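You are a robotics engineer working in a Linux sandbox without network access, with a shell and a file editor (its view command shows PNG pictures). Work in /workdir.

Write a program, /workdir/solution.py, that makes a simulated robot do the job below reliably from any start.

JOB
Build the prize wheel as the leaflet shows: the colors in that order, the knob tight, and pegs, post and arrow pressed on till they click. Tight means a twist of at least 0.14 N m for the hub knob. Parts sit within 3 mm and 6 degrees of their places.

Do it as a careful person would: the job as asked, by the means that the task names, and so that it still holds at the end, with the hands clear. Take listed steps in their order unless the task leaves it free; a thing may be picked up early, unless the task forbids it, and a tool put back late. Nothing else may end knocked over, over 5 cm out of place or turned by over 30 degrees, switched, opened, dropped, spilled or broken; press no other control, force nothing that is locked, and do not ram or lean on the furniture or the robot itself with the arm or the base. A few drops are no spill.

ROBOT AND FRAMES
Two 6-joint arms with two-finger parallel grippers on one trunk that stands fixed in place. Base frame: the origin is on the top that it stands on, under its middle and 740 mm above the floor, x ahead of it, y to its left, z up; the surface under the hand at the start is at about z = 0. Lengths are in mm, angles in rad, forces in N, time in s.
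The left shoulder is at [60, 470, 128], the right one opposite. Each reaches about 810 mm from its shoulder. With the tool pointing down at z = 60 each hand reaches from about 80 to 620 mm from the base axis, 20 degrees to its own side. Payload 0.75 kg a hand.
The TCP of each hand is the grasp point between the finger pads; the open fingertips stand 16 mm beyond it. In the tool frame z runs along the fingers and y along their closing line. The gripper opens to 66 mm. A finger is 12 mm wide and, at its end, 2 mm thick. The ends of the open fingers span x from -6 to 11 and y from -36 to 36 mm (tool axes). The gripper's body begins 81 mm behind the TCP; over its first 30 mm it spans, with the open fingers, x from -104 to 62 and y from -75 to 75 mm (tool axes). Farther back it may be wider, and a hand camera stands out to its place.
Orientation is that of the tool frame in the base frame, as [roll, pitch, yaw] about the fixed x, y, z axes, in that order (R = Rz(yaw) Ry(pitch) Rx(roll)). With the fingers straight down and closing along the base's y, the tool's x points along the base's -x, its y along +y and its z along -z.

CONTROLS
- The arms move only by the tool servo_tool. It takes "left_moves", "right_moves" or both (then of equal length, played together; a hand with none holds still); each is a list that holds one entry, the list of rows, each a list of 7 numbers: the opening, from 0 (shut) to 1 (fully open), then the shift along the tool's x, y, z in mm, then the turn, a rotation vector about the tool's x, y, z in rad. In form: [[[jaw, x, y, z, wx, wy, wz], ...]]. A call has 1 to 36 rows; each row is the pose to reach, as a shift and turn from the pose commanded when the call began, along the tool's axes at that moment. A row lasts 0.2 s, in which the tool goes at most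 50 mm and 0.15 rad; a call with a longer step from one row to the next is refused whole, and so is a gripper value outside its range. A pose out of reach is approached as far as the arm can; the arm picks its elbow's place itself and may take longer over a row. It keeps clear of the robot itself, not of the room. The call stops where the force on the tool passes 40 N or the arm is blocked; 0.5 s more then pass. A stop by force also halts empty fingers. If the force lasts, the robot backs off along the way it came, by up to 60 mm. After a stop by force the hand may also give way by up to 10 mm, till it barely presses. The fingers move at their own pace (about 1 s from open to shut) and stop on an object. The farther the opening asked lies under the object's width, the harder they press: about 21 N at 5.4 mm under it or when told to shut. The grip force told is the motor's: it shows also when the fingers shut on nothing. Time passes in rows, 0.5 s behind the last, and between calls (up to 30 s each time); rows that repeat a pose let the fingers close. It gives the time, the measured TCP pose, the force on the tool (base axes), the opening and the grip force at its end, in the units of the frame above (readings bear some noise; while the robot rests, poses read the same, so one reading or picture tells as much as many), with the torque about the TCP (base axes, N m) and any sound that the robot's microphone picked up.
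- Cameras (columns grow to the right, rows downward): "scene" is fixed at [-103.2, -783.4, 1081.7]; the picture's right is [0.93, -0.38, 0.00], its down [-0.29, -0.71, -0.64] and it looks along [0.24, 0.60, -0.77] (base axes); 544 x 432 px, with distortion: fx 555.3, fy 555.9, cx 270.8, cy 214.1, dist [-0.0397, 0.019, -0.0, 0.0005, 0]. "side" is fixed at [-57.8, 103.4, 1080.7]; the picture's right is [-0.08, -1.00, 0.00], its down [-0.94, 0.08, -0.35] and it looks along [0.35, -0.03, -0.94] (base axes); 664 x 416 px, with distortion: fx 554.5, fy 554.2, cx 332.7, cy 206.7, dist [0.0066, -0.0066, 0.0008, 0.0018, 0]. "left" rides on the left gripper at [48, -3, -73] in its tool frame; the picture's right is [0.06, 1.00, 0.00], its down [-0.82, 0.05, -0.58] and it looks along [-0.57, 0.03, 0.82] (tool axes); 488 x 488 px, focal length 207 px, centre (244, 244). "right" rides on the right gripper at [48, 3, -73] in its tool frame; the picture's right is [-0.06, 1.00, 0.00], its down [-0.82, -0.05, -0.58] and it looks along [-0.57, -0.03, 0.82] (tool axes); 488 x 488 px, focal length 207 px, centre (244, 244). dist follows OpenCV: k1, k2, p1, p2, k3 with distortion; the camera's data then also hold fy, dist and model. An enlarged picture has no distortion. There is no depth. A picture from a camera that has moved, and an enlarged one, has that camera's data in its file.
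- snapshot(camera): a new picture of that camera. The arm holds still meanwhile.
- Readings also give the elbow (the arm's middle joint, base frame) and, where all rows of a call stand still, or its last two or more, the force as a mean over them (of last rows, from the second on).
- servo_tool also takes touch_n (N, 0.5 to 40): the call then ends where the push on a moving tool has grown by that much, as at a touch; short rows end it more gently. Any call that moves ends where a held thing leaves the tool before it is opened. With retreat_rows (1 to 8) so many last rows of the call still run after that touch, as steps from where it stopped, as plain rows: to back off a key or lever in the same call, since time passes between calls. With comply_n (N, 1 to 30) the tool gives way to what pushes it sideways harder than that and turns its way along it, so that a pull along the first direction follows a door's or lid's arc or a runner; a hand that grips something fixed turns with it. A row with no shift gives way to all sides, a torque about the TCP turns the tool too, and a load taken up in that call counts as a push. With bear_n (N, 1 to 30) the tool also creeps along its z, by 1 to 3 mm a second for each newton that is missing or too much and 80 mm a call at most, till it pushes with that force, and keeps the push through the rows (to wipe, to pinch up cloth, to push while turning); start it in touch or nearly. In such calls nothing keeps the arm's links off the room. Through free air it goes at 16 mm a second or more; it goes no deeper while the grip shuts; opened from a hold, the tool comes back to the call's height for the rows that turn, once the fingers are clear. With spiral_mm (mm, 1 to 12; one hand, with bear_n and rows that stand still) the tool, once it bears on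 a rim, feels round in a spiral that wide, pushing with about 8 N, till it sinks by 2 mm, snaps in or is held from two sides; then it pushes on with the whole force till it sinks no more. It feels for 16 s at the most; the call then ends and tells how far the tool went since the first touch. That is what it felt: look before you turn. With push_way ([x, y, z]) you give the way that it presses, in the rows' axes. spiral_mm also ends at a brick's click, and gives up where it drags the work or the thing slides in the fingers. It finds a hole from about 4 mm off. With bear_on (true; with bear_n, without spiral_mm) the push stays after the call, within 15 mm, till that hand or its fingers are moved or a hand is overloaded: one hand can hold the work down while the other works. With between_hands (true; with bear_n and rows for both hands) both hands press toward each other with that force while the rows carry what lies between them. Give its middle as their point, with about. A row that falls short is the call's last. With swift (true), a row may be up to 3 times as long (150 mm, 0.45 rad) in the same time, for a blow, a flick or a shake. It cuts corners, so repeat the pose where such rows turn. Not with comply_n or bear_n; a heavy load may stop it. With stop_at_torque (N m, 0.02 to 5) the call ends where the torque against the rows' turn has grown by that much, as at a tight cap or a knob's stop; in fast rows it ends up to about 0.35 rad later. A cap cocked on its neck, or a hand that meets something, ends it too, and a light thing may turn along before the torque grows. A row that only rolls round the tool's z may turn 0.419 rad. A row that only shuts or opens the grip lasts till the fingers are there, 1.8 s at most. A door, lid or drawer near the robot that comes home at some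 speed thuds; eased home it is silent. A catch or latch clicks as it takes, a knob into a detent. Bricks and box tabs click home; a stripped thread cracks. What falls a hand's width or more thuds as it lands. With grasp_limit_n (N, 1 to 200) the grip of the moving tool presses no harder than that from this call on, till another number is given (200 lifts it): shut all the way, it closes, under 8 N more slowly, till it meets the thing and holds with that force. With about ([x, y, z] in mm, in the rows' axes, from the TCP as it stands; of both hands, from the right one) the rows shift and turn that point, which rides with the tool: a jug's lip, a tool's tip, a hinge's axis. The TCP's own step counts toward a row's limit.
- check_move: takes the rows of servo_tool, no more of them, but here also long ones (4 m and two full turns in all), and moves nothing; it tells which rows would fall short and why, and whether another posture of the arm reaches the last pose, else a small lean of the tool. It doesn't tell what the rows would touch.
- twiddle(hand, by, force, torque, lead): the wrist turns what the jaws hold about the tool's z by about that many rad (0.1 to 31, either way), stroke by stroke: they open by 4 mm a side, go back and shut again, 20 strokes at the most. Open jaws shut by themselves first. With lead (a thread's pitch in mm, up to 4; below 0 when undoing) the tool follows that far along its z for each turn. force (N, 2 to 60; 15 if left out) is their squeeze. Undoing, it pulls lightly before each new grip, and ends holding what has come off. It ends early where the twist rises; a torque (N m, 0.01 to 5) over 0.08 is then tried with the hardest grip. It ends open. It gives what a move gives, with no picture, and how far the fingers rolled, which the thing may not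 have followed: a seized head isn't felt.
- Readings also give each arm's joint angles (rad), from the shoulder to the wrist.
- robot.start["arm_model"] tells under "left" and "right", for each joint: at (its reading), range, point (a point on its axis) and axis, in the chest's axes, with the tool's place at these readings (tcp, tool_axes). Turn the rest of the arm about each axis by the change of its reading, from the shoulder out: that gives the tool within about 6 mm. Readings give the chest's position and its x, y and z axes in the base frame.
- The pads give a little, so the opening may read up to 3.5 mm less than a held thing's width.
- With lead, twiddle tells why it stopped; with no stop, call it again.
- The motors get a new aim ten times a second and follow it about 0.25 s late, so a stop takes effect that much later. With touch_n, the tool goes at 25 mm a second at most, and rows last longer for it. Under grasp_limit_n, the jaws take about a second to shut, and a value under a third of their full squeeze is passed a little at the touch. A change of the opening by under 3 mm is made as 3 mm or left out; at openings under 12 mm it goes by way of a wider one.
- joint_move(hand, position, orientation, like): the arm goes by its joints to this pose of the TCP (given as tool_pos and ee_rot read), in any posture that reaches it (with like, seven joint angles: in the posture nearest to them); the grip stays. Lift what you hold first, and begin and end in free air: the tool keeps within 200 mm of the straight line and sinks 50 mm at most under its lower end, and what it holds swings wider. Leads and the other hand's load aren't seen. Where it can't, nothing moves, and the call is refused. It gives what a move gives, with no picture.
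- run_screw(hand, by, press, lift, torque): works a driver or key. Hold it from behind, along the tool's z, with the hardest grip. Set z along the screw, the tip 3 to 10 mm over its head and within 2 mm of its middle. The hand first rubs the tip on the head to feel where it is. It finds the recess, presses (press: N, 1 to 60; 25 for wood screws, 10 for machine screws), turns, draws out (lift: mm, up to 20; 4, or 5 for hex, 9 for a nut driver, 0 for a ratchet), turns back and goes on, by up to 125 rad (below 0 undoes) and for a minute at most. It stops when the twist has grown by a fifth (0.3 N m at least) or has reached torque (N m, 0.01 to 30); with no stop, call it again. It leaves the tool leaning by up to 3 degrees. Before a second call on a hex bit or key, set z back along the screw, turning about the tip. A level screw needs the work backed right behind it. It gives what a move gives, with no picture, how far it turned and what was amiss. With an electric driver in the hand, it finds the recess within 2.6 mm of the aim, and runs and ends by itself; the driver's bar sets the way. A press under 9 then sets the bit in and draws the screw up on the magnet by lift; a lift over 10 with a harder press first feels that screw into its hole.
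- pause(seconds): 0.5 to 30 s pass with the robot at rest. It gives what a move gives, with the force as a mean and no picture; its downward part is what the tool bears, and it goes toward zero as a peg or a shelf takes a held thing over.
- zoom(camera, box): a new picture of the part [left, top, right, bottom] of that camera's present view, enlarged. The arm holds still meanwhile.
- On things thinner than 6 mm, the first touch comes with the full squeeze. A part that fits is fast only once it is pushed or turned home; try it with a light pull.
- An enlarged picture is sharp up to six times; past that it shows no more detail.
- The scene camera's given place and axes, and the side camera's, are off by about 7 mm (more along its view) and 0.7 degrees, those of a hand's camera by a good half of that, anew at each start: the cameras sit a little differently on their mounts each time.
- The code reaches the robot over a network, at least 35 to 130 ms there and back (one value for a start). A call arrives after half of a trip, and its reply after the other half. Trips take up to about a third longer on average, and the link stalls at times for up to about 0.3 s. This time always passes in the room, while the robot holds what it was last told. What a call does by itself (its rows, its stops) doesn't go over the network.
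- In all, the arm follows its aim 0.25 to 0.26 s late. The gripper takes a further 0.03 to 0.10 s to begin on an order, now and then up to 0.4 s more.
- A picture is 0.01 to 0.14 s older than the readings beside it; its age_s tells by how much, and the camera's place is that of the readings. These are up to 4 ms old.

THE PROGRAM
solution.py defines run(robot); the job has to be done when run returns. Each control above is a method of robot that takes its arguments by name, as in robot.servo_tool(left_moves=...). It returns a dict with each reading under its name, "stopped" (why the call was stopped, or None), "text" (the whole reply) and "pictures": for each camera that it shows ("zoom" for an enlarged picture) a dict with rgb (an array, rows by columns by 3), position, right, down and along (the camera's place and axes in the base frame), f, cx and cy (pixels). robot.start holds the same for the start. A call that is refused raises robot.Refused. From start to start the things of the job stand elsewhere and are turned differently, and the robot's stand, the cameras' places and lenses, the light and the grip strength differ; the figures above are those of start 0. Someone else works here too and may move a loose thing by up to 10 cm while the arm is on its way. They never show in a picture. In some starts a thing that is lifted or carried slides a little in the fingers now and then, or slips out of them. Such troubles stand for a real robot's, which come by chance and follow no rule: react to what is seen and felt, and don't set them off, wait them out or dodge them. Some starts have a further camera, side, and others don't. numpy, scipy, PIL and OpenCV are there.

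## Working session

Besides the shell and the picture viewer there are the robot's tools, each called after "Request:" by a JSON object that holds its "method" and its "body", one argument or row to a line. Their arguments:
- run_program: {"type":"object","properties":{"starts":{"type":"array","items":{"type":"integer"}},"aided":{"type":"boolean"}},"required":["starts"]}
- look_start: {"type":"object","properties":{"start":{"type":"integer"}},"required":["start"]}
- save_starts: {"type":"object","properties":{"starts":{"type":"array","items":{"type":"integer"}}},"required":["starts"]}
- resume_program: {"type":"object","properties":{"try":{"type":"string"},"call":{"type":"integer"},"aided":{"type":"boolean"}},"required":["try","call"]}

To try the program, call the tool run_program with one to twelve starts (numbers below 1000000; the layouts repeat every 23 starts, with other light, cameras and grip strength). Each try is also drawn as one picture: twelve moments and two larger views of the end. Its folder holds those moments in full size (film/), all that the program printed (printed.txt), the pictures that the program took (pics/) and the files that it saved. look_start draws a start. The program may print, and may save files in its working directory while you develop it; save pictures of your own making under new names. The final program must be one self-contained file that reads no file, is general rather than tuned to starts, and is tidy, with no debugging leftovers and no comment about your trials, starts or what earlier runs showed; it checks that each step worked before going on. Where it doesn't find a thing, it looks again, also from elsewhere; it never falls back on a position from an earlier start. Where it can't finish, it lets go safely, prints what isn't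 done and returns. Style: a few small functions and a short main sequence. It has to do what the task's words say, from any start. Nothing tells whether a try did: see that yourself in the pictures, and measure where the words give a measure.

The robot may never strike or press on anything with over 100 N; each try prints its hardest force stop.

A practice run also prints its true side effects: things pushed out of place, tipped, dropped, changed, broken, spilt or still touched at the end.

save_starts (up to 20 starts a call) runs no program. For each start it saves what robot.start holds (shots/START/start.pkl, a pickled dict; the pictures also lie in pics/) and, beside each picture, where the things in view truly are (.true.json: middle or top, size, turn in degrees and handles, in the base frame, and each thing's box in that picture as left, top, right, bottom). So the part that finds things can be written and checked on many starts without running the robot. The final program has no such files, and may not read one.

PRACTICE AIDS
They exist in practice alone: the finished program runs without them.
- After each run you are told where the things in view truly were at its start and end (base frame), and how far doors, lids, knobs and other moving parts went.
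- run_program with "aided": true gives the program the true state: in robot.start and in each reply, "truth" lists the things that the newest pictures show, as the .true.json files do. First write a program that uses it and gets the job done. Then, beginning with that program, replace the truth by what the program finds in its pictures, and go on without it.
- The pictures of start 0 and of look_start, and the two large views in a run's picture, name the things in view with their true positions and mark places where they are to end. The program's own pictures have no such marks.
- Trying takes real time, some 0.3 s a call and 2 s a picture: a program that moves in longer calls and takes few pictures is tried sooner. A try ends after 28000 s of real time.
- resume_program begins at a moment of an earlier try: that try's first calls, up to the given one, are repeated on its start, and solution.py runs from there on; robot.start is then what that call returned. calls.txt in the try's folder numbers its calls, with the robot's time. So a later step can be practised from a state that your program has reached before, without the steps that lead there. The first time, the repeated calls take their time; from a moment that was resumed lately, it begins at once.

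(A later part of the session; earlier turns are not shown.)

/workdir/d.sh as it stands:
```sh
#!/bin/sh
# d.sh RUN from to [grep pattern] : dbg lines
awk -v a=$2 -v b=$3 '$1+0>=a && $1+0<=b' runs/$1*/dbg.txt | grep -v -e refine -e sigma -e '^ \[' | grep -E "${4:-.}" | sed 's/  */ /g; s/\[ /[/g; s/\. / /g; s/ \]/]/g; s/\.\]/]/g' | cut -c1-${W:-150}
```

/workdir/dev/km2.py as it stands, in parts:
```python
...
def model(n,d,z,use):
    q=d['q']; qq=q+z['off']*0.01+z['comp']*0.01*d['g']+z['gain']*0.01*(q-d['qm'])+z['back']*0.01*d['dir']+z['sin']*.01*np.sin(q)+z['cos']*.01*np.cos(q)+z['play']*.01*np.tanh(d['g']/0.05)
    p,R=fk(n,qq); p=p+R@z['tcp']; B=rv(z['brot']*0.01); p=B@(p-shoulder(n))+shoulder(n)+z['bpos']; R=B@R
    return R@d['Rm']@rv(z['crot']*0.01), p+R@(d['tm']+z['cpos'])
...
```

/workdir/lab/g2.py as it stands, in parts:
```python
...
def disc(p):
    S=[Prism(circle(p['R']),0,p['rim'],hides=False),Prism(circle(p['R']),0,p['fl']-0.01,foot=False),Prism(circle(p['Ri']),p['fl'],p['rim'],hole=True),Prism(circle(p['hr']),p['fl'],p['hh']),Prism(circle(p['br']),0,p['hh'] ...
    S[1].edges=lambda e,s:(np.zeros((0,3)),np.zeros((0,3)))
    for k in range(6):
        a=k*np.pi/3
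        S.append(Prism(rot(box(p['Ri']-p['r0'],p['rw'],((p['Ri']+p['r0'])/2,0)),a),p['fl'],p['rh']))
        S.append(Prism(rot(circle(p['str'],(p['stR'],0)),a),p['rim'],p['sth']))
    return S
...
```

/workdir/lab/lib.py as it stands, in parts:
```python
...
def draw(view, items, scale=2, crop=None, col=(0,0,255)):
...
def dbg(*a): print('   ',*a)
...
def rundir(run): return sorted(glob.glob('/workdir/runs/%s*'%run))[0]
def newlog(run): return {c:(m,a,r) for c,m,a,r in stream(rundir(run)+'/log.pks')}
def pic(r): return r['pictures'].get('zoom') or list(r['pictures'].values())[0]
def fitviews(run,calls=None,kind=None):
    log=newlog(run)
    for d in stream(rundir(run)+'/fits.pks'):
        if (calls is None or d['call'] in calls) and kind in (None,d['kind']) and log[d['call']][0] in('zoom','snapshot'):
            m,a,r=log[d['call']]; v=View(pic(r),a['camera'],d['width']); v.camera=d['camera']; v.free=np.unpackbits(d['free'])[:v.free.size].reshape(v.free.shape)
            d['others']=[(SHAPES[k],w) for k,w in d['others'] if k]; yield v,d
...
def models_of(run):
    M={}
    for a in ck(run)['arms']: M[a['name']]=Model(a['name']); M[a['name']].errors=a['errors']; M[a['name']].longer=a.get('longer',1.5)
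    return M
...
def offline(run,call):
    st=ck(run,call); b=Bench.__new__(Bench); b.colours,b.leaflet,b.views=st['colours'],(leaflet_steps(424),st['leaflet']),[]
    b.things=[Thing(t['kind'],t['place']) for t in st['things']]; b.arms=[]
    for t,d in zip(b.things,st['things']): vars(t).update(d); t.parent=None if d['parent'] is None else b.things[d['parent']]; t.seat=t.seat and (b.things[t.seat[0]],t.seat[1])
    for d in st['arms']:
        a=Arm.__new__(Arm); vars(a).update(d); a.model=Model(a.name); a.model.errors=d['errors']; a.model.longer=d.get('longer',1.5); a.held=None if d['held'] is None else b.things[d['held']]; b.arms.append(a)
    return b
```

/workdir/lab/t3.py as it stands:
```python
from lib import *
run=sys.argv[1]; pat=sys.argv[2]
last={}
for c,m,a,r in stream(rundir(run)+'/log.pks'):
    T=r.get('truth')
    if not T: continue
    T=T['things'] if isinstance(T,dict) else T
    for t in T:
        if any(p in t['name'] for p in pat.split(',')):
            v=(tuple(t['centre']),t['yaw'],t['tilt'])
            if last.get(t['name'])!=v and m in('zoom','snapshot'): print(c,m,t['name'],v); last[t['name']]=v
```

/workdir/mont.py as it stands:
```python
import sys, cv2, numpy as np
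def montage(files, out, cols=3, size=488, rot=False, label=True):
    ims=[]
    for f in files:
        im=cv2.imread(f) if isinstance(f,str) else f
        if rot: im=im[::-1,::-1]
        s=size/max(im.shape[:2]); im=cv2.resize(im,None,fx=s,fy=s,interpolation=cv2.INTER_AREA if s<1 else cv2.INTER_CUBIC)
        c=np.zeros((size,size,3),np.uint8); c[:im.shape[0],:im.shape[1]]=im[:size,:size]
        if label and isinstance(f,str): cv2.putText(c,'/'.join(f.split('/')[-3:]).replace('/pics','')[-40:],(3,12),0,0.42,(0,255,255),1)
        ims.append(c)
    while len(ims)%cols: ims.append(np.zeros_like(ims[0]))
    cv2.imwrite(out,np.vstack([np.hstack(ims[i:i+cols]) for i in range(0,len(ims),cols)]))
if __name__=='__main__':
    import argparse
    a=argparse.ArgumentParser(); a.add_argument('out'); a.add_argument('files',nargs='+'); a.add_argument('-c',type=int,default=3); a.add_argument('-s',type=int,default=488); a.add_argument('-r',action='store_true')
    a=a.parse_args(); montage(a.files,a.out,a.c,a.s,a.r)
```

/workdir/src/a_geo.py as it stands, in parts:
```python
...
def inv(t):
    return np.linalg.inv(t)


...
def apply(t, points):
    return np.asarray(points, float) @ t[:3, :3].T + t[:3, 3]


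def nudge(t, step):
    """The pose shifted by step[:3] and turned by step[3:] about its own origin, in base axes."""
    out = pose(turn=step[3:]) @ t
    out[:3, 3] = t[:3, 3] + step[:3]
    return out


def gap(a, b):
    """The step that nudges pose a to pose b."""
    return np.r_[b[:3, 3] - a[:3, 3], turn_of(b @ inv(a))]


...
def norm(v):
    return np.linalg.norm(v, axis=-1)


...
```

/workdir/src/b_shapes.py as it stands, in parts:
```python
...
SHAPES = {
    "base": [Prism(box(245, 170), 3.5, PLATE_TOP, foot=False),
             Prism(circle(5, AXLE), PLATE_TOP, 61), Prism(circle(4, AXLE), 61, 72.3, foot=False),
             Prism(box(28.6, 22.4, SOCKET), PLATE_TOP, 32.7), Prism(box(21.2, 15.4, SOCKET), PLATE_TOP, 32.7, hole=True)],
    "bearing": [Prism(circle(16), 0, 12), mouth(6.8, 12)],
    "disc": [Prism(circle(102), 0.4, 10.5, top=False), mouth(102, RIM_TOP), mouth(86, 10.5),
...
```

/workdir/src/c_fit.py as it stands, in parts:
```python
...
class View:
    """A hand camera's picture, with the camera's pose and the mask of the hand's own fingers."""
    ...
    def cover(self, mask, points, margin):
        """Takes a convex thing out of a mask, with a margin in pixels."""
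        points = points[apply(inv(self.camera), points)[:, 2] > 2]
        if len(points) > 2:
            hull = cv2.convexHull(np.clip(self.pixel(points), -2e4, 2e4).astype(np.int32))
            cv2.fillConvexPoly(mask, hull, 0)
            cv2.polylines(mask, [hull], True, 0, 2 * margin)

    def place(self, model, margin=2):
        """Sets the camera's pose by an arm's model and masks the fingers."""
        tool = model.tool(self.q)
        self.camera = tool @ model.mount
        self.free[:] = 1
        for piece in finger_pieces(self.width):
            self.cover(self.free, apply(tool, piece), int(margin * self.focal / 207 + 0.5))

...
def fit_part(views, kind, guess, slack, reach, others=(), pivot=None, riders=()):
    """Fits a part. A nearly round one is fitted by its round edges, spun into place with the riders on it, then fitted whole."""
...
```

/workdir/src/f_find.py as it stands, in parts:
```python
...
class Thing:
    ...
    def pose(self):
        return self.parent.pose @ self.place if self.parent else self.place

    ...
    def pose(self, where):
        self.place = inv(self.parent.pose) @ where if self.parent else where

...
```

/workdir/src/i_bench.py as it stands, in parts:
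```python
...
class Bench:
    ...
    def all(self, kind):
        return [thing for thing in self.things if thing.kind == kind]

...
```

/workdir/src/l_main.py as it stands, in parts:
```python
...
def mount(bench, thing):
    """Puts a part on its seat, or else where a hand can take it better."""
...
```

```bash
cd /workdir; python3 - <<'E'
import cv2,numpy as np
ims=[cv2.imread('runs/038_start%d/film.png'%s)[520:] for s in (24,28,33)]
cv2.imwrite('tmp/a.png',np.vstack(ims))
E
for s in 24 33; do echo == $s; a=$(grep 'plan arrow' runs/038_start$s/dbg.txt | head -1 | awk '{print $1}'); W=100 ./d.sh 038_start$s $a 3000 'plan|hold|push|snap|TROU' | awk '/push/{p[++n]=$0; next} {if(n){print p[1] "  ->" p[n]; n=0}; print}' | awk '/hold/{h=$0; next} /push/&&h{print h; h=""} {print}' | sed -E 's/\[[^]]*,[^]]*\]//g' | cut -c1-120; done
```

```text
== 24
1033 plan arrow left 9 1.9 
1048 hold arrow 193 0.96 [0.15 -0.46 -0.65 0 -0 -0.01] 15.7 
1060 push 3 [-0.21 0.34 9.31]   ->1062 push 9 [0.37 -0.5 4.35] 
1068 hold arrow 189 0.94 [-0.01 -0.45 -0.46 0 -0.01 -0.01] 15.7 
1078 push 3 [-0.39 -0.61 8.57]   ->1080 push 9 [-0.2 -0.74 8.38] 
1086 hold arrow 201 0.95 [-0.29 -0.4 -0.22 0 -0.01 -0.01] 15.7 
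1097 push 3 [-0.64 -1.51 8.14]   ->1099 push 9 [-0.24 -1.23 7.93] 
1105 hold arrow 193 0.94 [0.07 -0.58 -0.51 0 -0.01 -0.01] 15.7 
1116 push 3 [1.55 -0.76 9.55]   ->1118 push 9 [1.55 -0.74 9.35] 
1124 hold arrow 191 0.94 [-0.19 -0.53 -0.19 0 -0.01 -0.01] 15.7 
1128 push 3 [-0.68 0.69 9.16]   ->1130 push 9 [-0.65 0.81 9.13] 
1136 hold arrow 193 0.95 [-0.06 -0.55 -0.35 0 -0.01 -0.01] 15.7 
1150 push 3 [-0.76 0.12 9.09]   ->1152 push 9 [-0.56 0.01 8.89] 
1153 TROUBLE the arrow does not go in
1179 plan arrow left 3 2.4 
1195 hold arrow 203 0.89 [0.08 -0.42 -0.05 0 -0 -0.01] 15.5 
1204 push 3 [-0.09 0.42 9.07]   ->1206 push 9 [0.04 0.39 8.96] 
1212 hold arrow 201 0.89 [0.1 -0.44 -0.13 0 -0 -0.01] 15.5 
1219 push 3 [-0.63 -0.67 9.02]   ->1221 push 9 [-0.62 -0.73 9.02] 
1227 hold arrow 205 0.9 [0.29 -0.53 -0.42 0 -0 -0.01] 15.5 
1235 push 3 [0.99 -0.42 4.63]   ->1236 push 6 [0.83 -0.44 2.61] 
1237 TEXT servo_tool heard: snap
== 33
1560 plan arrow left 39 5.1 
1578 hold arrow 203 0.97 [0.02 0.4 0.64 0 -0.02 0.01] 15.2 
1604 push 3 [0.7 0.04 9.42]   ->1606 push 9 [0.8 -0.12 9.21] 
1612 hold arrow 194 0.93 [0.63 0.43 0.92 -0 -0.03 0.01] 15.2 
1633 push 3 [-1 0.78 9.22]   ->1635 push 9 [-0.74 0.76 9.09] 
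1641 hold arrow 199 0.96 [0.56 0.43 1 -0 -0.03 0.01] 15.2 
1645 push 3 [-0.43 -1.92 9.67]   ->1647 push 9 [-0.33 -1.81 9.56] 
1653 hold arrow 201 0.97 [0.55 0.5 0.73 -0 -0.03 0.01] 15.2 
1660 push 3 [0.42 -0.41 9.57]   ->1662 push 9 [1.76 -0.29 8.53] 
1668 hold arrow 199 0.96 [0.54 0.45 0.8 -0 -0.03 0.01] 15.2 
1679 push 3 [-0.52 1.93 9.74]   ->1681 push 9 [-0.2 2.16 9.66] 
1687 hold arrow 203 0.98 [0.71 0.39 0.74 0 -0.03 0.01] 15.2 
1692 push 3 [-1.98 -0.13 9.83]   ->1694 push 9 [-1.82 -0.03 9.63] 
1695 TROUBLE the arrow does not go in
1723 plan arrow left 21 3.8 ('RELAY', array())
1742 plan arrow right 0 0.1 
1759 hold arrow 215 0.94 [-0.65 0.15 -0.89 -0 -0.01 0] 15.5 
1765 push 3 [1.09 -0.28 8.88]   ->1767 push 9 [1.18 -0.18 8.68] 
1773 hold arrow 211 0.94 [-0.88 0.16 -0.81 -0 -0.01 0] 15.5 
1778 push 3 [0.57 -0.75 9.3]   ->1780 push 9 [0.57 -0.75 9.2] 
1786 hold arrow 203 0.89 [-0.98 0.22 -0.97 -0 -0 0.01] 15.5 
1791 push 3 [1.5 -1.66 9.72]   ->1793 push 9 [1.65 -1.67 9.63] 
1799 hold arrow 208 0.92 [-0.83 0.18 -0.93 -0 -0.01 0] 15.5 
1806 push 3 [1.31 1.5 8.84]   ->1808 push 9 [1.34 1.39 8.75] 
1814 hold arrow 205 0.91 [-0.71 0.17 -1.16 -0 -0 0] 15.5 
1819 push 3 [-0.39 0.92 9.65]   ->1821 push 9 [-0.38 0.89 9.64] 
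1827 hold arrow 203 0.9 [-0.83 0.11 -0.92 -0 -0.01 0] 15.5 
1832 push 3 [0.03 -0.58 9.78]   ->1834 push 9 [0.17 -0.6 9.68] 
1835 TROUBLE the arrow does not go in
1860 plan arrow right 6 1.3 
1877 TROUBLE the arrow sits badly in the hand
1902 plan arrow right 27 1.6 
1919 hold arrow 192 0.88 [0.21 -0.14 -0.95 -0 0 -0.01] 15.5 
1929 push 3 [0.54 0.86 9.11]   ->1931 push 9 [0.64 0.96 9.01] 
1937 hold arrow 194 0.89 [0.26 -0.15 -0.92 -0 0 -0] 15.5 
1943 push 3 [0.56 -2.08 9.59]   ->1945 push 9 [0.66 -2.18 9.59] 
1951 hold arrow 194 0.89 [0.16 -0.12 -0.79 -0 0 -0] 15.5 
1963 push 3 [2.22 -1.08 9.53]   ->1965 push 9 [2.22 -1.18 9.43] 
1971 hold arrow 194 0.89 [0.24 -0.08 -0.94 -0 0 -0] 15.5 
1976 push 3 [1.1 1.32 4.17]   ->1978 push 9 [1.3 1.42 3.17] 
1979 TEXT servo_tool heard: snap
```

View /workdir/tmp/a.png

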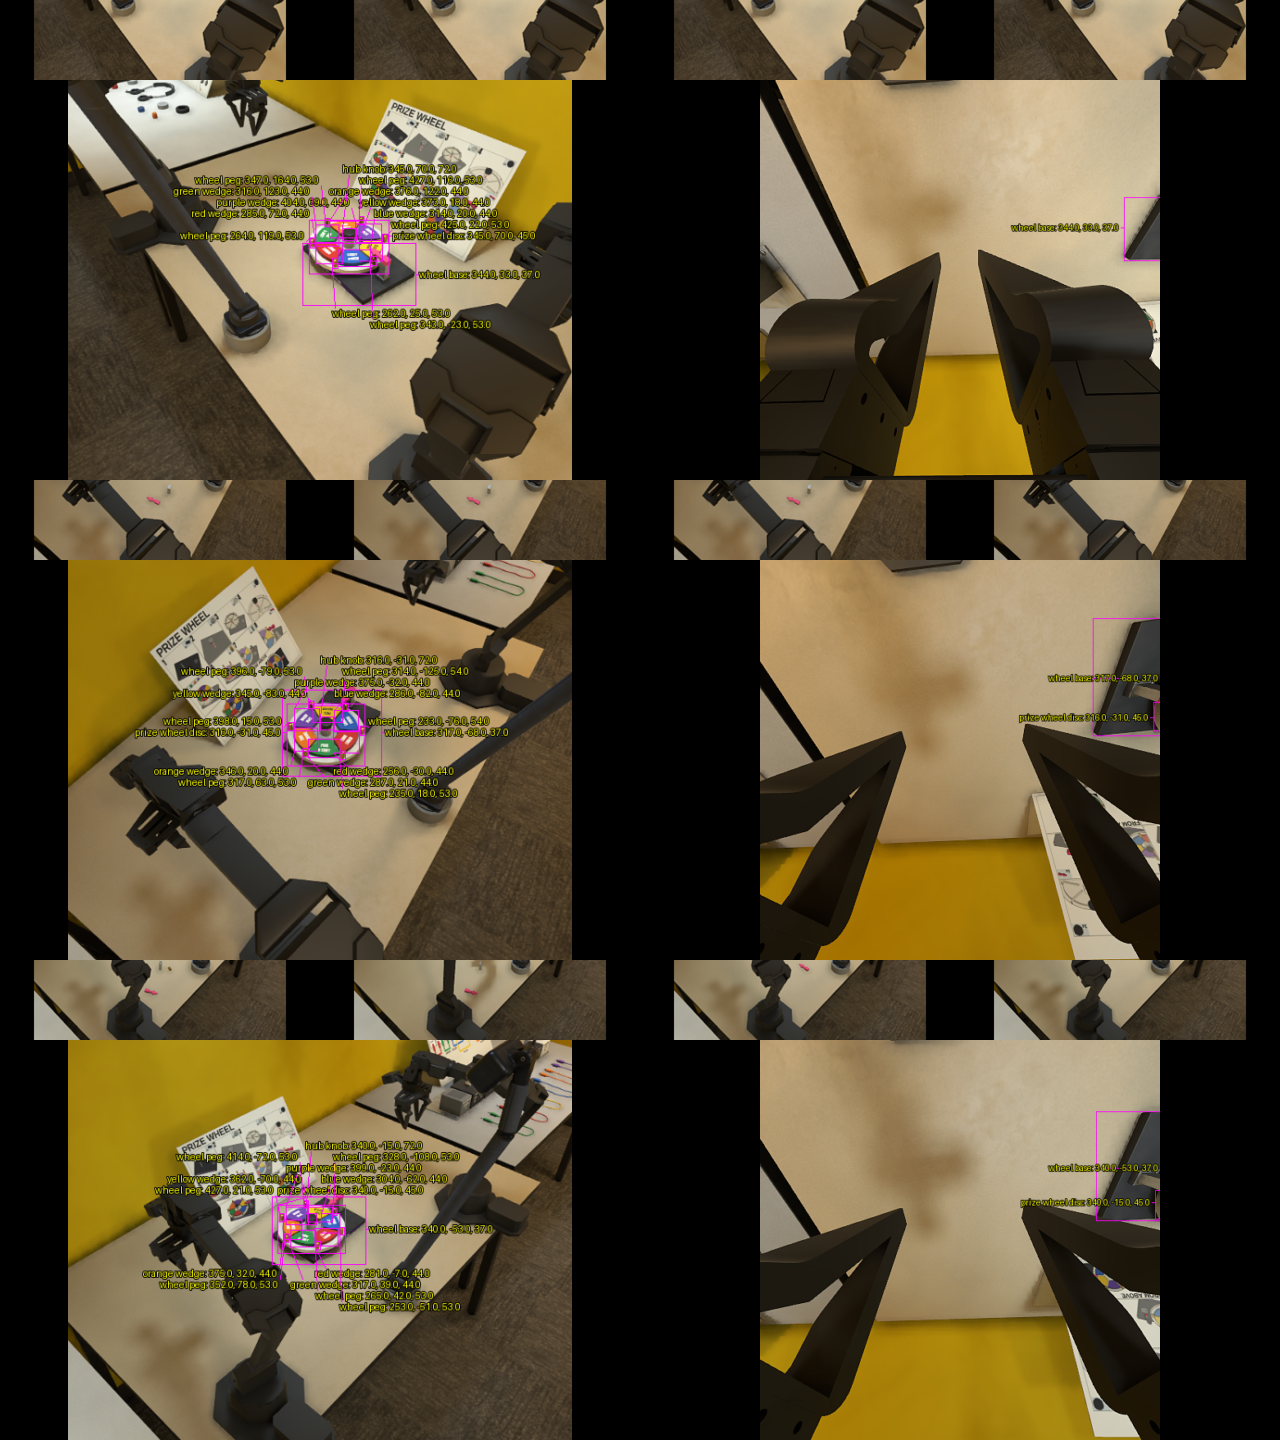

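```bash
cd /workdir; W=120 ./d.sh 038_start28 770 1260 'plan|hold|push|snap|TROU|hover|TEXT' | awk '/push/{p[++n]=$0; next} {if(n){print p[1] "  ->" p[n]; n=0}; print}' | awk '/hold/&&!/SLID/{h=$0; next} /push/&&h{print h; h=""} !/hover/{print}' | sed -E 's/\[[^]]*,[^]]*\]//g' | cut -c1-130
```

```text
 774 plan peg right 5 1.5 
 792 hold peg 71 1.0 [-0.51 0.67 0.45 -0 -0 0] 11.5 
 806 push 3 [-0.13 -1.31 8.46]   -> 808 push 9 [-0.62 -1.33 7.44] 
 814 hold peg 71 1.0 [-0.56 0.87 0.35 0 -0 0.01] 11.5 
 819 push 3 [-0.96 -0.13 8.01]   -> 821 push 9 [-1.04 0.26 7.61] 
 827 hold peg 69 1.0 [-0.69 0.86 0.46 -0 -0 0.01] 11.5 
 837 push 3 [1.62 -1.35 6.38]   -> 845 push 27 [-3.86 -3.86 -11.42] 
 848 hold peg 105 0.82 [2.42 1.39 -2 -0.01 0.34 0.02] 11.0 SLID
 851 hold peg 85 0.88 [-1.12 0.41 1.13 -0 -0 0.01] 11.0 
 862 push 3 [0.37 -0.24 6.34]   -> 865 push 12 [-2.19 -1.47 -5.81] 
 871 hold peg 87 0.91 [-1.56 0.5 1.14 -0 -0 -0.01] 11.0 
 878 push 3 [-1.46 -0.04 5.2]   -> 881 push 12 [-4.42 -0.99 -7.89] 
 884 hold peg 106 0.88 [-1.93 -0.59 -4.72 -0.01 -0.08 0.06] 11.0 SLID
 887 hold peg 108 0.95 [-2.01 0.54 0.97 -0 -0 0.02] 11.0 
 900 push 3 [-0.92 -1.31 5.56]   -> 904 push 15 [-3.62 -1.29 -2.66] 
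 905 TEXT servo_tool stopped in row 4 (right hand): the held thing left the tool; the commanded pose is now the measured
 906 TROUBLE the right arm stopped in row 4 (right hand): the held thing left the tool; the commanded pose is now the me
 931 plan peg right 11 4.4 
 950 hold peg 73 1.0 [1.15 0.81 1.12 -0 -0.01 -0] 11.5 
 955 push 3 [-0.02 0.34 9.09]   -> 957 push 9 [0.1 0.59 8.31] 
 963 hold peg 73 1.0 [1.2 0.75 1.02 -0 -0 -0] 11.5 
 968 push 3 [0.67 -0.01 8.32]   -> 970 push 9 [0.48 0.07 8.22] 
 976 hold peg 73 1.0 [1.15 0.74 1.18 -0 -0 -0.01] 11.5 
 983 push 3 [0.9 -0.05 8.28]   -> 988 push 18 [-2.61 0.61 -7.09] 
 991 hold peg 82 0.98 [-6.7 0.31 -2.7 0 0.1 -0.04] 11.2 SLID
 994 hold peg 80 0.93 [-1.26 1.19 0.88 -0 -0 0.01] 11.2 
 998 push 3 [-0.12 0.25 4.86]   ->1005 push 24 [-0.55 1.32 -2.01] 
1007 TROUBLE the right arm fell short
1014 hold peg 71 0.92 [-1.52 0.5 -6.34 0 -0.04 0] 11.0 SLID
1032 plan peg right 20 5.0 ('RELAY', array())
1051 plan peg right 5 1.5 
1067 hold peg 69 0.99 [-0.74 0.58 0.46 -0 -0 -0] 11.8 
1072 push 3 [0.74 -0.79 8.63]   ->1074 push 9 [0.21 -0.62 7.38] 
1080 hold peg 71 1.0 [-0.82 0.62 0.55 -0 -0 0.01] 11.5 
1108 push 3 [0.89 -0.57 7.66]   ->1110 push 9 [0.53 0.14 7.05] 
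1116 hold peg 69 1.0 [-0.85 0.66 0.55 -0 -0 0.01] 11.5 
1121 push 3 [0.91 -0.19 7.64]   ->1123 push 9 [0.8 0.52 7.34] 
1129 hold peg 68 0.97 [-0.9 0.6 0.43 -0 -0 0] 11.5 
1133 push 3 [0.29 -0.27 7.65]   ->1135 push 9 [0.15 0.76 7.25] 
1141 hold peg 67 1.0 [-0.93 0.69 0.45 -0 -0 0] 11.5 
1148 push 3 [-0.42 -0.09 7.65]   ->1150 push 9 [-0.63 0.75 7.13] 
1156 hold peg 67 1.0 [-1.02 0.62 0.37 -0 -0 0] 11.5 
1163 push 3 [-0.61 -0.37 7.39]   ->1165 push 9 [-0.85 0.07 6.58] 
1166 TROUBLE the peg does not go in
1191 plan peg left 5 2.5 
1209 hold peg 73 1.0 [0.3 -0.13 0.23 -0 -0 0.01] 11.5 
1223 push 3 [0.38 -1.46 5.91]   ->1226 push 12 [0.62 -0.51 1.8] 
1227 TEXT servo_tool heard: snap
1227 push 15 [-0.51 0.73 -2.83]   ->1227 push 15 [-0.51 0.73 -2.83] 
1230 plan peg right 5 1.4 
```

```bash
cd /workdir/lab; cat > q3.py <<'E'
from lib import *
run,name=sys.argv[1:3]; calls=[int(c) for c in sys.argv[3:]]
log=newlog(run); cks=sorted(int(f.split('_')[-1][:-4]) for f in glob.glob(rundir(run)+'/ck_*.pkl'))
B=offline(run,max(c for c in cks if c<calls[0])); arm=[a for a in B.arms if a.name==name][0]; disc=B.all('disc')[0]
print(arm.model.errors[14:],arm.model.longer)
ims=[]
for c in calls:
    for hv,hd in fitviews(run,[c]): break
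    tool=hv.camera@inv(arm.model.mount)
    print(c,'raw-exp (tool)',gap(inv(tool)@hd['guess'],inv(tool)@hd['pose']).round(2),'peg in disc',(inv(disc.pose)@hd['pose'])[:3,3],(inv(disc.pose)@hd['pose'])[:3,2], 'tool z,y in disc',(inv(disc.pose)@tool)[:3,2].round(1),(inv(disc.pose)@tool)[:3,1].round(1))
    ims.append(draw(hv,[(SHAPES['peg'],hd['pose'])],1.0))
    v=View(pic(log[c+1][2]),name,hv.width); v.place(arm.model)
    for p in SHAPES['peg']: v.cover(v.free,apply(hd['pose'],p.points),4)
    riders=[(r.shape,r.place) for r in B.things if r.parent is disc]
    f=fit_part([v],'disc',disc.pose,(1,1,0.7,0.005,0.005,0.01),3.5,riders=riders)
    ims.append(draw(v,[(SHAPES['disc'],f.pose,[(s,f.pose@p) for s,p in riders])],1.0))
montage(ims,'/workdir/tmp/a.png',4 if len(ims)>2 else 2,488)
E
python3 q3.py 038_start28 right 792 1129; python3 t3.py 038_start28 disc,base | awk '$1>700 && $1<1300'
```

```text
[-1.299 -0.887  6.53   0.005 -0.001  0.006] 3.593104239732625
792 raw-exp (tool) [ 1.73  0.22 -2.03 -0.   -0.01  0.01] peg in disc [-102.296   -6.805   34.523] [-0.008  0.005  1.   ] tool z,y in disc [ 0.8  0.  -0.6] [-0.  1.  0.]
1129 raw-exp (tool) [ 1.79  0.2  -2.88 -0.   -0.02  0.01] peg in disc [-100.154   -9.698   34.279] [-0.014 -0.005  1.   ] tool z,y in disc [ 0.8  0.1 -0.6] [-0.1  1.  -0. ]
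719 zoom prize wheel disc ((316.0, -30.0, 45.0), -99.0, 0)
757 zoom prize wheel disc ((316.0, -31.0, 45.0), -97.0, 0)
824 zoom prize wheel disc ((316.0, -30.0, 45.0), -97.0, 0)
848 zoom prize wheel disc ((316.0, -30.0, 45.0), -94.0, 0)
914 zoom prize wheel disc ((316.0, -31.0, 45.0), -98.0, 0)
991 zoom prize wheel disc ((316.0, -31.0, 45.0), -96.0, 0)
1014 zoom prize wheel disc ((316.0, -31.0, 45.0), -97.0, 0)
1077 zoom prize wheel disc ((316.0, -31.0, 45.0), -96.0, 0)
1113 zoom prize wheel disc ((316.0, -30.0, 45.0), -95.0, 0)
1153 zoom prize wheel disc ((316.0, -30.0, 45.0), -94.0, 0)
1233 zoom prize wheel disc ((316.0, -31.0, 45.0), -96.0, 0)
1273 zoom prize wheel disc ((316.0, -30.0, 45.0), -95.0, 0)
```

View /workdir/tmp/a.png

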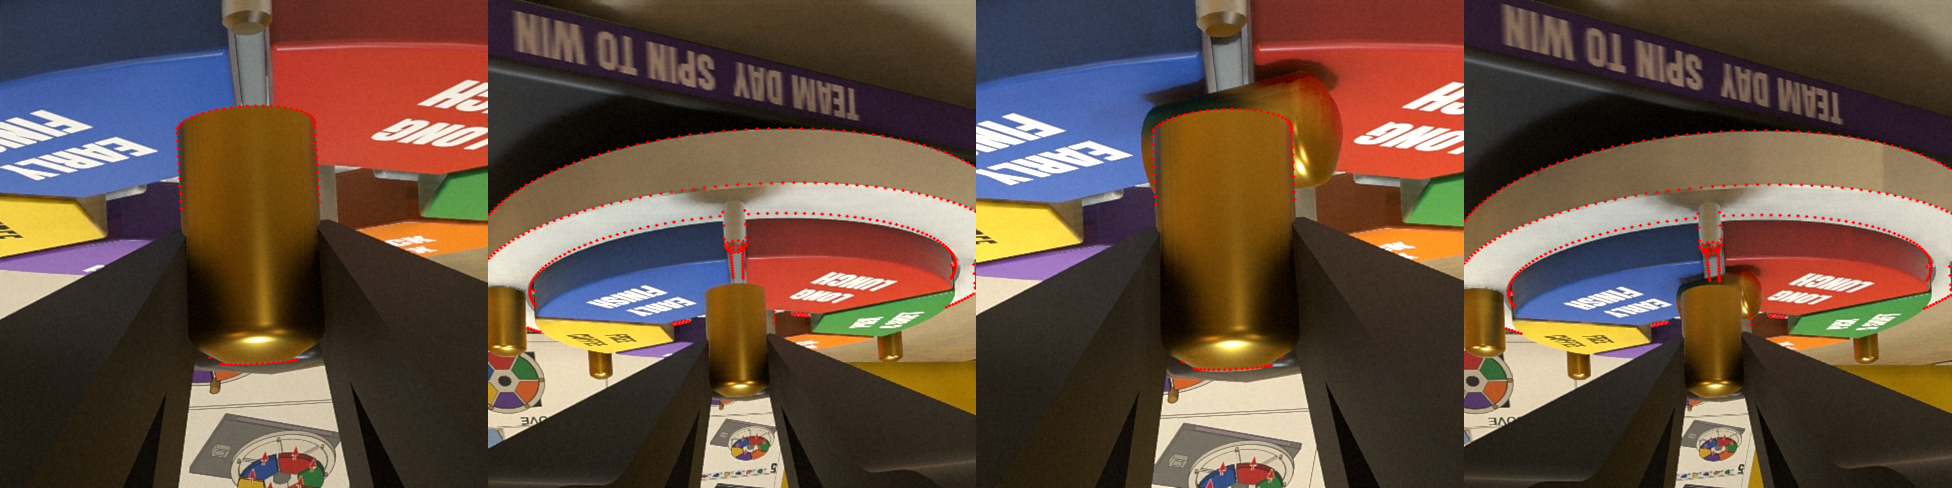

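```bash
cd /workdir/lab; cat > q4.py <<'E'
from lib import *
import re
def attempts(run,kind):
    holds={}; cur=None; out=[]; name=None
    for l in open(rundir(run)+'/dbg.txt'):
        c=int(l.split()[0]) if l.split()[0].isdigit() else None
        m=re.match(r'\s*\d+ plan (\w+ )?(\w+) (left|right) (\d+)',l)
        if m: k,name,g=m[2],m[3],int(m[4])
        m=re.match(r'\s*\d+ hold \w+ \d+ ([\d.]+) \[(.*?)\]',l)
        if m: hold=(c,np.array(m[2].split(),float),'SLID' in l)
        m=re.match(r'\s*\d+\s+push (\d+) \[(.*?)\]',l)
        if m and k==kind:
            if m[1]=='3': cur=dict(hold=hold,arm=name,g=g,P=[],ok=False); out.append(cur)
            cur['P'].append(np.array(m[2].split(),float))
        if 'heard: snap' in l and k==kind: cur['ok']=True
    F={}
    for v,d in fitviews(run,[a['hold'][0] for a in out],kind): F.setdefault(d['call'],(v,d))
    M=models_of(run)
    for a in out:
        v,d=F[a['hold'][0]]; tool=v.camera@inv(M[a['arm']].mount); exp=inv(tool)@d['guess']; raw=inv(tool)@d['pose']; car=nudge(exp,a['hold'][1])
        eye=apply(inv(car),M[a['arm']].mount[:3,3]); u=-eye*(1,1,0); u/=norm(u); R=np.array([u,np.cross(Z,u),Z])
        a['raw']=R@(inv(car)@raw)[:3,3]; a['exp']=R@(inv(car)@exp)[:3,3]; a['R']=R; a['el']=np.degrees(np.arctan2(eye[2],norm(eye[:2])))
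    return out
if __name__=='__main__':
  for run in sys.argv[2:]:
    M=models_of(run); print(run,{n:(M[n].errors[14:17].round(1),round(M[n].longer,1)) for n in M})
    for a in attempts(run,sys.argv[1]):
        if a['hold'][2] or len(a['P'])<2: continue
        P=[a['R']@p for p in a['P']]; mid=P[min(2,len(P)-1)]
        print('  ',a['hold'][0],a['arm'][0],a['g'],'el %d'%a['el'],'OK ' if a['ok'] else '-- ','land',P[0].round(1),'9N',mid.round(1),'raw',a['raw'].round(1),'exp',a['exp'].round(1))
E
python3 q4.py peg 037_start0 037_start8 037_start9 038_start24 038_start28 038_start33 | sed 's/  */ /g;s/\[ /[/g'
```

```text
037_start0 {'left': (array([2.2, -6.9, -7.7]), np.float64(1.1)), 'right': (array([0.7, 0. , -1.4]), np.float64(2.4))}
 715 l 10 el 10 OK land [0.6 -1. 7.5] 9N [0.7 -1.6 2.9] raw [-1.9 0.1 -0.1] exp [-0.5 -0.1 0.5]
 767 l 5 el 16 OK land [0.3 -0.2 4.5] 9N [0.5 0.6 -2.4] raw [-0.1 0.4 -0.2] exp [-0.1 -0.2 0.4]
 817 r 35 el 69 OK land [0.7 0.3 6.8] 9N [1.3 0.5 2.1] raw [-1.3 0.8 -0.2] exp [0.3 0.1 0.3]
 866 l 35 el 68 OK land [0.2 0.5 7.4] 9N [0.2 -1. 3.4] raw [-0.7 0.2 -0.1] exp [0.2 0.3 0.1]
 898 l 5 el 15 OK land [0.2 -0.4 8.5] 9N [0.8 -1.1 1.9] raw [-0.5 -0.3 -0.3] exp [-0.5 -0. 0.3]
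 930 l 5 el 16 OK land [0.2 0.1 7.9] 9N [-0.9 0.3 2.3] raw [-1.7 -0.2 -0.1] exp [-0.7 -0.1 0.9]
037_start8 {'left': (array([-7.9, -1.7, 3.9]), np.float64(1.4)), 'right': (array([5.2, -1.7, -0.4]), np.float64(2.1))}
 758 l 40 el 63 OK land [0. 0.4 6.5] 9N [0.7 0.2 1.4] raw [0. 0.1 0.3] exp [0.5 0.4 0.3]
 792 r 35 el 72 OK land [0. 0. 7.] 9N [0.3 0.7 3.6] raw [1. -0.7 -1.3] exp [1.1 0.1 -0.7]
 864 r 5 el 14 OK land [1.1 0.1 8.3] 9N [1.2 -0.7 2.8] raw [-2.8 0.7 -0. ] exp [-0.1 0.1 0.7]
 920 r 5 el 12 OK land [0. -1.1 7.6] 9N [0.1 -1. 3.6] raw [-1.9 0.9 -0.6] exp [0. 0.2 -0.9]
 951 l 2 el 24 OK land [0.5 0.5 6.4] 9N [-0.2 -0.5 1.5] raw [0.4 0.2 -0.3] exp [0.3 -0.3 -0.1]
 1002 r 6 el 13 OK land [-0. 0.4 6.1] 9N [-0.2 0.8 2.5] raw [-0. -0.8 1.8] exp [1. 0. 0.7]
037_start9 {'left': (array([0.3, -5.6, -3. ]), np.float64(1.0)), 'right': (array([-0.7, -1.1, -2.6]), np.float64(2.0))}
 670 r 12 el 12 OK land [0.4 0.8 7.2] 9N [0.7 1.3 2.9] raw [-2.2 -0.9 -0.3] exp [-0. -0.3 0.6]
 708 l 10 el 11 OK land [1.3 -0.5 6.8] 9N [1.5 -1.6 2.5] raw [-1.3 -0.1 -0.1] exp [0.4 -0.1 0.1]
 805 l 35 el 69 OK land [0.7 0.5 8.1] 9N [0.4 0.1 4.2] raw [0.3 -0.4 0.2] exp [0.5 0. 0.3]
 852 r 5 el 16 OK land [-0.4 -0.5 6.4] 9N [-0.3 -0.8 2.7] raw [0.2 0.3 -0.9] exp [0.7 -0.2 -0.7]
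 898 l 0 el 21 OK land [0.6 0.1 4.7] 9N [0.9 0.3 0.9] raw [-1.2 0.2 -0. ] exp [-0.3 -0.1 0.5]
 934 r 0 el 21 OK land [0.9 0.8 7.3] 9N [-0.7 1.1 2.2] raw [-0.9 -0.8 -0.7] exp [0. -0.7 0.3]
038_start24 {'left': (array([-0.4, -2. , 1.2]), np.float64(1.1)), 'right': (array([5.3, 0.6, -3.1]), np.float64(2.9))}
 687 r 10 el 9 OK land [0.8 0.6 5.5] 9N [0.7 0.5 1.3] raw [-2.3 -1.1 0.5] exp [-0.1 0.3 1. ]
 780 l 6 el 15 OK land [-0.4 -0.7 5.8] 9N [-0.2 -0.9 1.8] raw [0.7 -0.2 0.1] exp [0.4 -0. 0.3]
 820 l 5 el 15 -- land [0.3 0.7 7.5] 9N [0.2 0.6 7.5] raw [-1.4 0.3 0.1] exp [-0.8 -0.1 -0.1]
 839 l 5 el 15 OK land [0.6 1.2 6.3] 9N [0.6 0.7 2.1] raw [-1.4 0. -0.2] exp [-0.7 -0.1 -0.1]
 882 l 5 el 15 OK land [0.7 0.3 7.5] 9N [0.8 0.6 6. ] raw [-1.7 -0.3 -0.1] exp [-0.9 0.3 -0.2]
 929 l 5 el 16 OK land [0.6 -0.4 8. ] 9N [0.3 -0. 4.4] raw [-0.1 -0.5 -0. ] exp [-0. 0.1 -0.4]
 976 r 36 el 70 OK land [0.4 1.1 4.8] 9N [0.4 1.3 0.8] raw [-0.1 -0.7 -0.6] exp [0.7 -0.2 0.3]
038_start28 {'left': (array([4. , -2.6, -3.2]), np.float64(-0.5)), 'right': (array([-1.3, -0.9, 6.5]), np.float64(3.6))}
 660 r 35 el 70 OK land [0.2 -0.2 6.2] 9N [-0.4 0.7 1.6] raw [0.1 -0.1 -1.2] exp [0.7 0.3 -0.4]
 692 r 40 el 65 OK land [0.3 -0.2 7.8] 9N [0.1 0. 3.6] raw [-0.7 1.3 -1.8] exp [0.6 1.2 0.1]
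 737 l 5 el 14 OK land [0.6 -0.1 7.8] 9N [0.2 -0.5 2.6] raw [-1.9 -0.1 -0.2] exp [-0.3 0.1 0.7]
 792 r 5 el 15 -- land [-0.1 -1.3 8.5] 9N [-0.6 -1.3 7.4] raw [-3.3 -0.5 -0.4] exp [-0.7 -0.7 -0.2]
 814 r 5 el 15 -- land [-1. -0.1 8. ] 9N [-1. 0.3 7.6] raw [-2.6 -0.5 -0.8] exp [-0.6 -0.9 -0.3]
 827 r 5 el 15 -- land [1.6 -1.3 6.4] 9N [1.3 -1.7 5. ] raw [-3.4 -0.3 -0.5] exp [-0.8 -0.9 -0.3]
 851 r 5 el -3 -- land [0.4 -0.2 6.3] 9N [-1.6 0.2 1.1] raw [-0.9 -0.5 -0.5] exp [-1.4 -0.4 -0.8]
 871 r 5 el -3 -- land [-1.5 -0.1 5.2] 9N [-3.2 -0.4 -2.2] raw [-1.9 -0.7 -1. ] exp [-1.5 -0.5 -1.2]
 887 r 5 el -1 -- land [-0.9 -1.3 5.6] 9N [-3.1 -1.9 -1. ] raw [-2.8 -0.5 -1.3] exp [-1.6 -0.6 -1.5]
 950 r 11 el 10 -- land [-0.1 0.3 9.1] 9N [-0. 0.6 8.3] raw [-2.8 -1.3 1.2] exp [-0.4 -0.8 1.6]
 963 r 11 el 10 -- land [0.7 0.1 8.3] 9N [0.5 0.2 8.2] raw [-2.2 -1.3 1.1] exp [-0.3 -0.8 1.5]
 976 r 11 el 10 -- land [0.9 0.1 8.3] 9N [-0.7 1.2 6.2] raw [-2.6 -1.4 1.3] exp [-0.5 -0.8 1.6]
 994 r 11 el -1 -- land [-0.2 0.2 4.9] 9N [-0.4 -0. 2.4] raw [1.2 -1.5 -0.7] exp [-1.3 -1.2 -0.8]
 1067 r 5 el 15 -- land [0.7 -0.8 8.6] 9N [0.2 -0.6 7.4] raw [-4.7 -0.8 -0.2] exp [-0.8 -0.6 -0.3]
 1080 r 5 el 15 -- land [0.9 -0.6 7.7] 9N [0.5 0.1 7. ] raw [-4.7 -0.1 -0.3] exp [-0.9 -0.6 -0.3]
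 1116 r 5 el 15 -- land [0.9 -0.2 7.6] 9N [0.8 0.5 7.3] raw [-4. -0.4 -0.6] exp [-0.9 -0.7 -0.4]
 1129 r 5 el 15 -- land [0.3 -0.3 7.6] 9N [0.1 0.8 7.2] raw [-4.3 -0.4 -0.3] exp [-0.9 -0.6 -0.5]
 1141 r 5 el 15 -- land [-0.4 -0.1 7.6] 9N [-0.6 0.7 7.1] raw [-3.6 -0.6 -0.4] exp [-0.9 -0.7 -0.5]
 1156 r 5 el 15 -- land [-0.6 -0.4 7.4] 9N [-0.9 0.1 6.6] raw [-3.8 -0.6 -0.6] exp [-0.9 -0.6 -0.6]
 1209 l 5 el 14 OK land [0.3 -1.5 5.9] 9N [0.4 -0.5 3.1] raw [-0.8 0.6 -0.3] exp [-0. 0.1 0.4]
 1250 r 5 el 14 -- land [0.2 0.8 8. ] 9N [-0. 1.4 7.7] raw [-3.4 -0.7 -0.5] exp [-0.8 -0.3 -0.4]
 1276 r 5 el 15 -- land [-1.2 -0.1 8. ] 9N [-1.4 1.3 7.5] raw [-3.4 -1. -0.5] exp [-0.8 -0.3 -0.4]
 1289 r 5 el 15 -- land [-0.6 -0.6 7.8] 9N [-0.6 0.1 7.1] raw [-3.6 -0.9 -0.3] exp [-0.9 -0.3 -0.4]
 1302 r 5 el 14 -- land [-0.2 -1.1 7.9] 9N [-0.2 -0.5 7.4] raw [-3.7 -0.8 -0.3] exp [-0.9 -0.3 -0.4]
 1317 r 5 el 15 -- land [0.1 -1. 7.8] 9N [-0.2 -0.5 7.2] raw [-2.3 -0.9 -0.4] exp [-0.5 -0.3 -0.5]
 1329 r 5 el 15 OK land [1.9 -0.1 7.2] 9N [1.9 0.1 5. ] raw [-3.1 -0.6 -0.3] exp [-0.9 -0.3 -0.5]
 1389 l 0 el 19 -- land [0.2 -0. 7.5] 9N [0.3 0.4 7. ] raw [-1.6 -0. -0.2] exp [-0.3 0. 1.2]
 1404 l 0 el 19 OK land [0.3 -1. 5.2] 9N [-0.1 -1.5 1.6] raw [-2.6 0.3 1.6] exp [-0.5 -0. 1.3]
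038_start33 {'left': (array([2.9, 1.4, -1.5]), np.float64(0.2)), 'right': (array([-2.2, -1.3, 4.5]), np.float64(3.0))}
 996 l 5 el 14 OK land [0.7 -1. 4.9] 9N [1.3 -1.3 1.8] raw [-0.3 -0.6 -0.3] exp [-0.2 -0.4 0.1]
 1029 r 35 el 69 -- land [-0.1 0.6 8.4] 9N [-0.3 0.1 6. ] raw [-1.6 0.2 -0.3] exp [0.4 -0. 0.2]
 1046 r 35 el 69 -- land [-0.3 0.7 4.6] 9N [-0.6 1.2 2.8] raw [-0.5 -0.4 -0.5] exp [-1.4 -0.2 0.3]
 1068 r 35 el 67 -- land [-0.9 0.1 3.4] 9N [-1. 0.3 2. ] raw [-2.2 -0. 0.3] exp [-0.9 -0.4 -1.5]
 1151 l 0 el 19 OK land [0.6 0.5 6.2] 9N [0.3 0.7 1.8] raw [-1.3 0.3 -0.1] exp [-0.5 -0.4 -0.1]
 1186 r 36 el 67 OK land [1.1 0.7 5.7] 9N [0.6 0.3 3.1] raw [-1.4 0.2 -1.1] exp [0.9 0.1 0.4]
 1242 r 0 el 21 -- land [0.1 -0.8 7.9] 9N [0.1 -0.8 7.6] raw [-2. -0.7 -0.6] exp [-0.8 0. -0.2]
 1260 r 0 el 21 -- land [-0.7 0.5 7.8] 9N [-0.3 0.6 7.6] raw [-2.8 -0.6 -0.5] exp [-1.1 0. -0.1]
 1275 r 0 el 21 -- land [-1.3 -1.1 7.6] 9N [-1.1 -1.1 7.3] raw [-2.4 -0.6 -0.3] exp [-1. 0.1 -0.1]
 1297 r 0 el 21 OK land [1.9 -0.1 5.2] 9N [1.9 0.9 1.8] raw [-1.9 -0.6 -0.2] exp [-0.8 0.1 -0.2]
 1356 l 5 el 15 OK land [0.2 -0.4 8.3] 9N [0.6 -0.1 3.1] raw [-1.5 0. 1.7] exp [-0.7 -0.2 1.1]
 1411 l 0 el 19 -- land [0.3 -1. 7.6] 9N [0.4 -0.7 7.2] raw [-0.1 -0.7 0.2] exp [-0.2 -0.2 0. ]
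 1432 l 0 el 19 OK land [-0.3 -0.7 4.9] 9N [-0.8 -1.8 -2.6] raw [-0.3 -0.6 0.1] exp [-0.3 -0.2 0. ]
```

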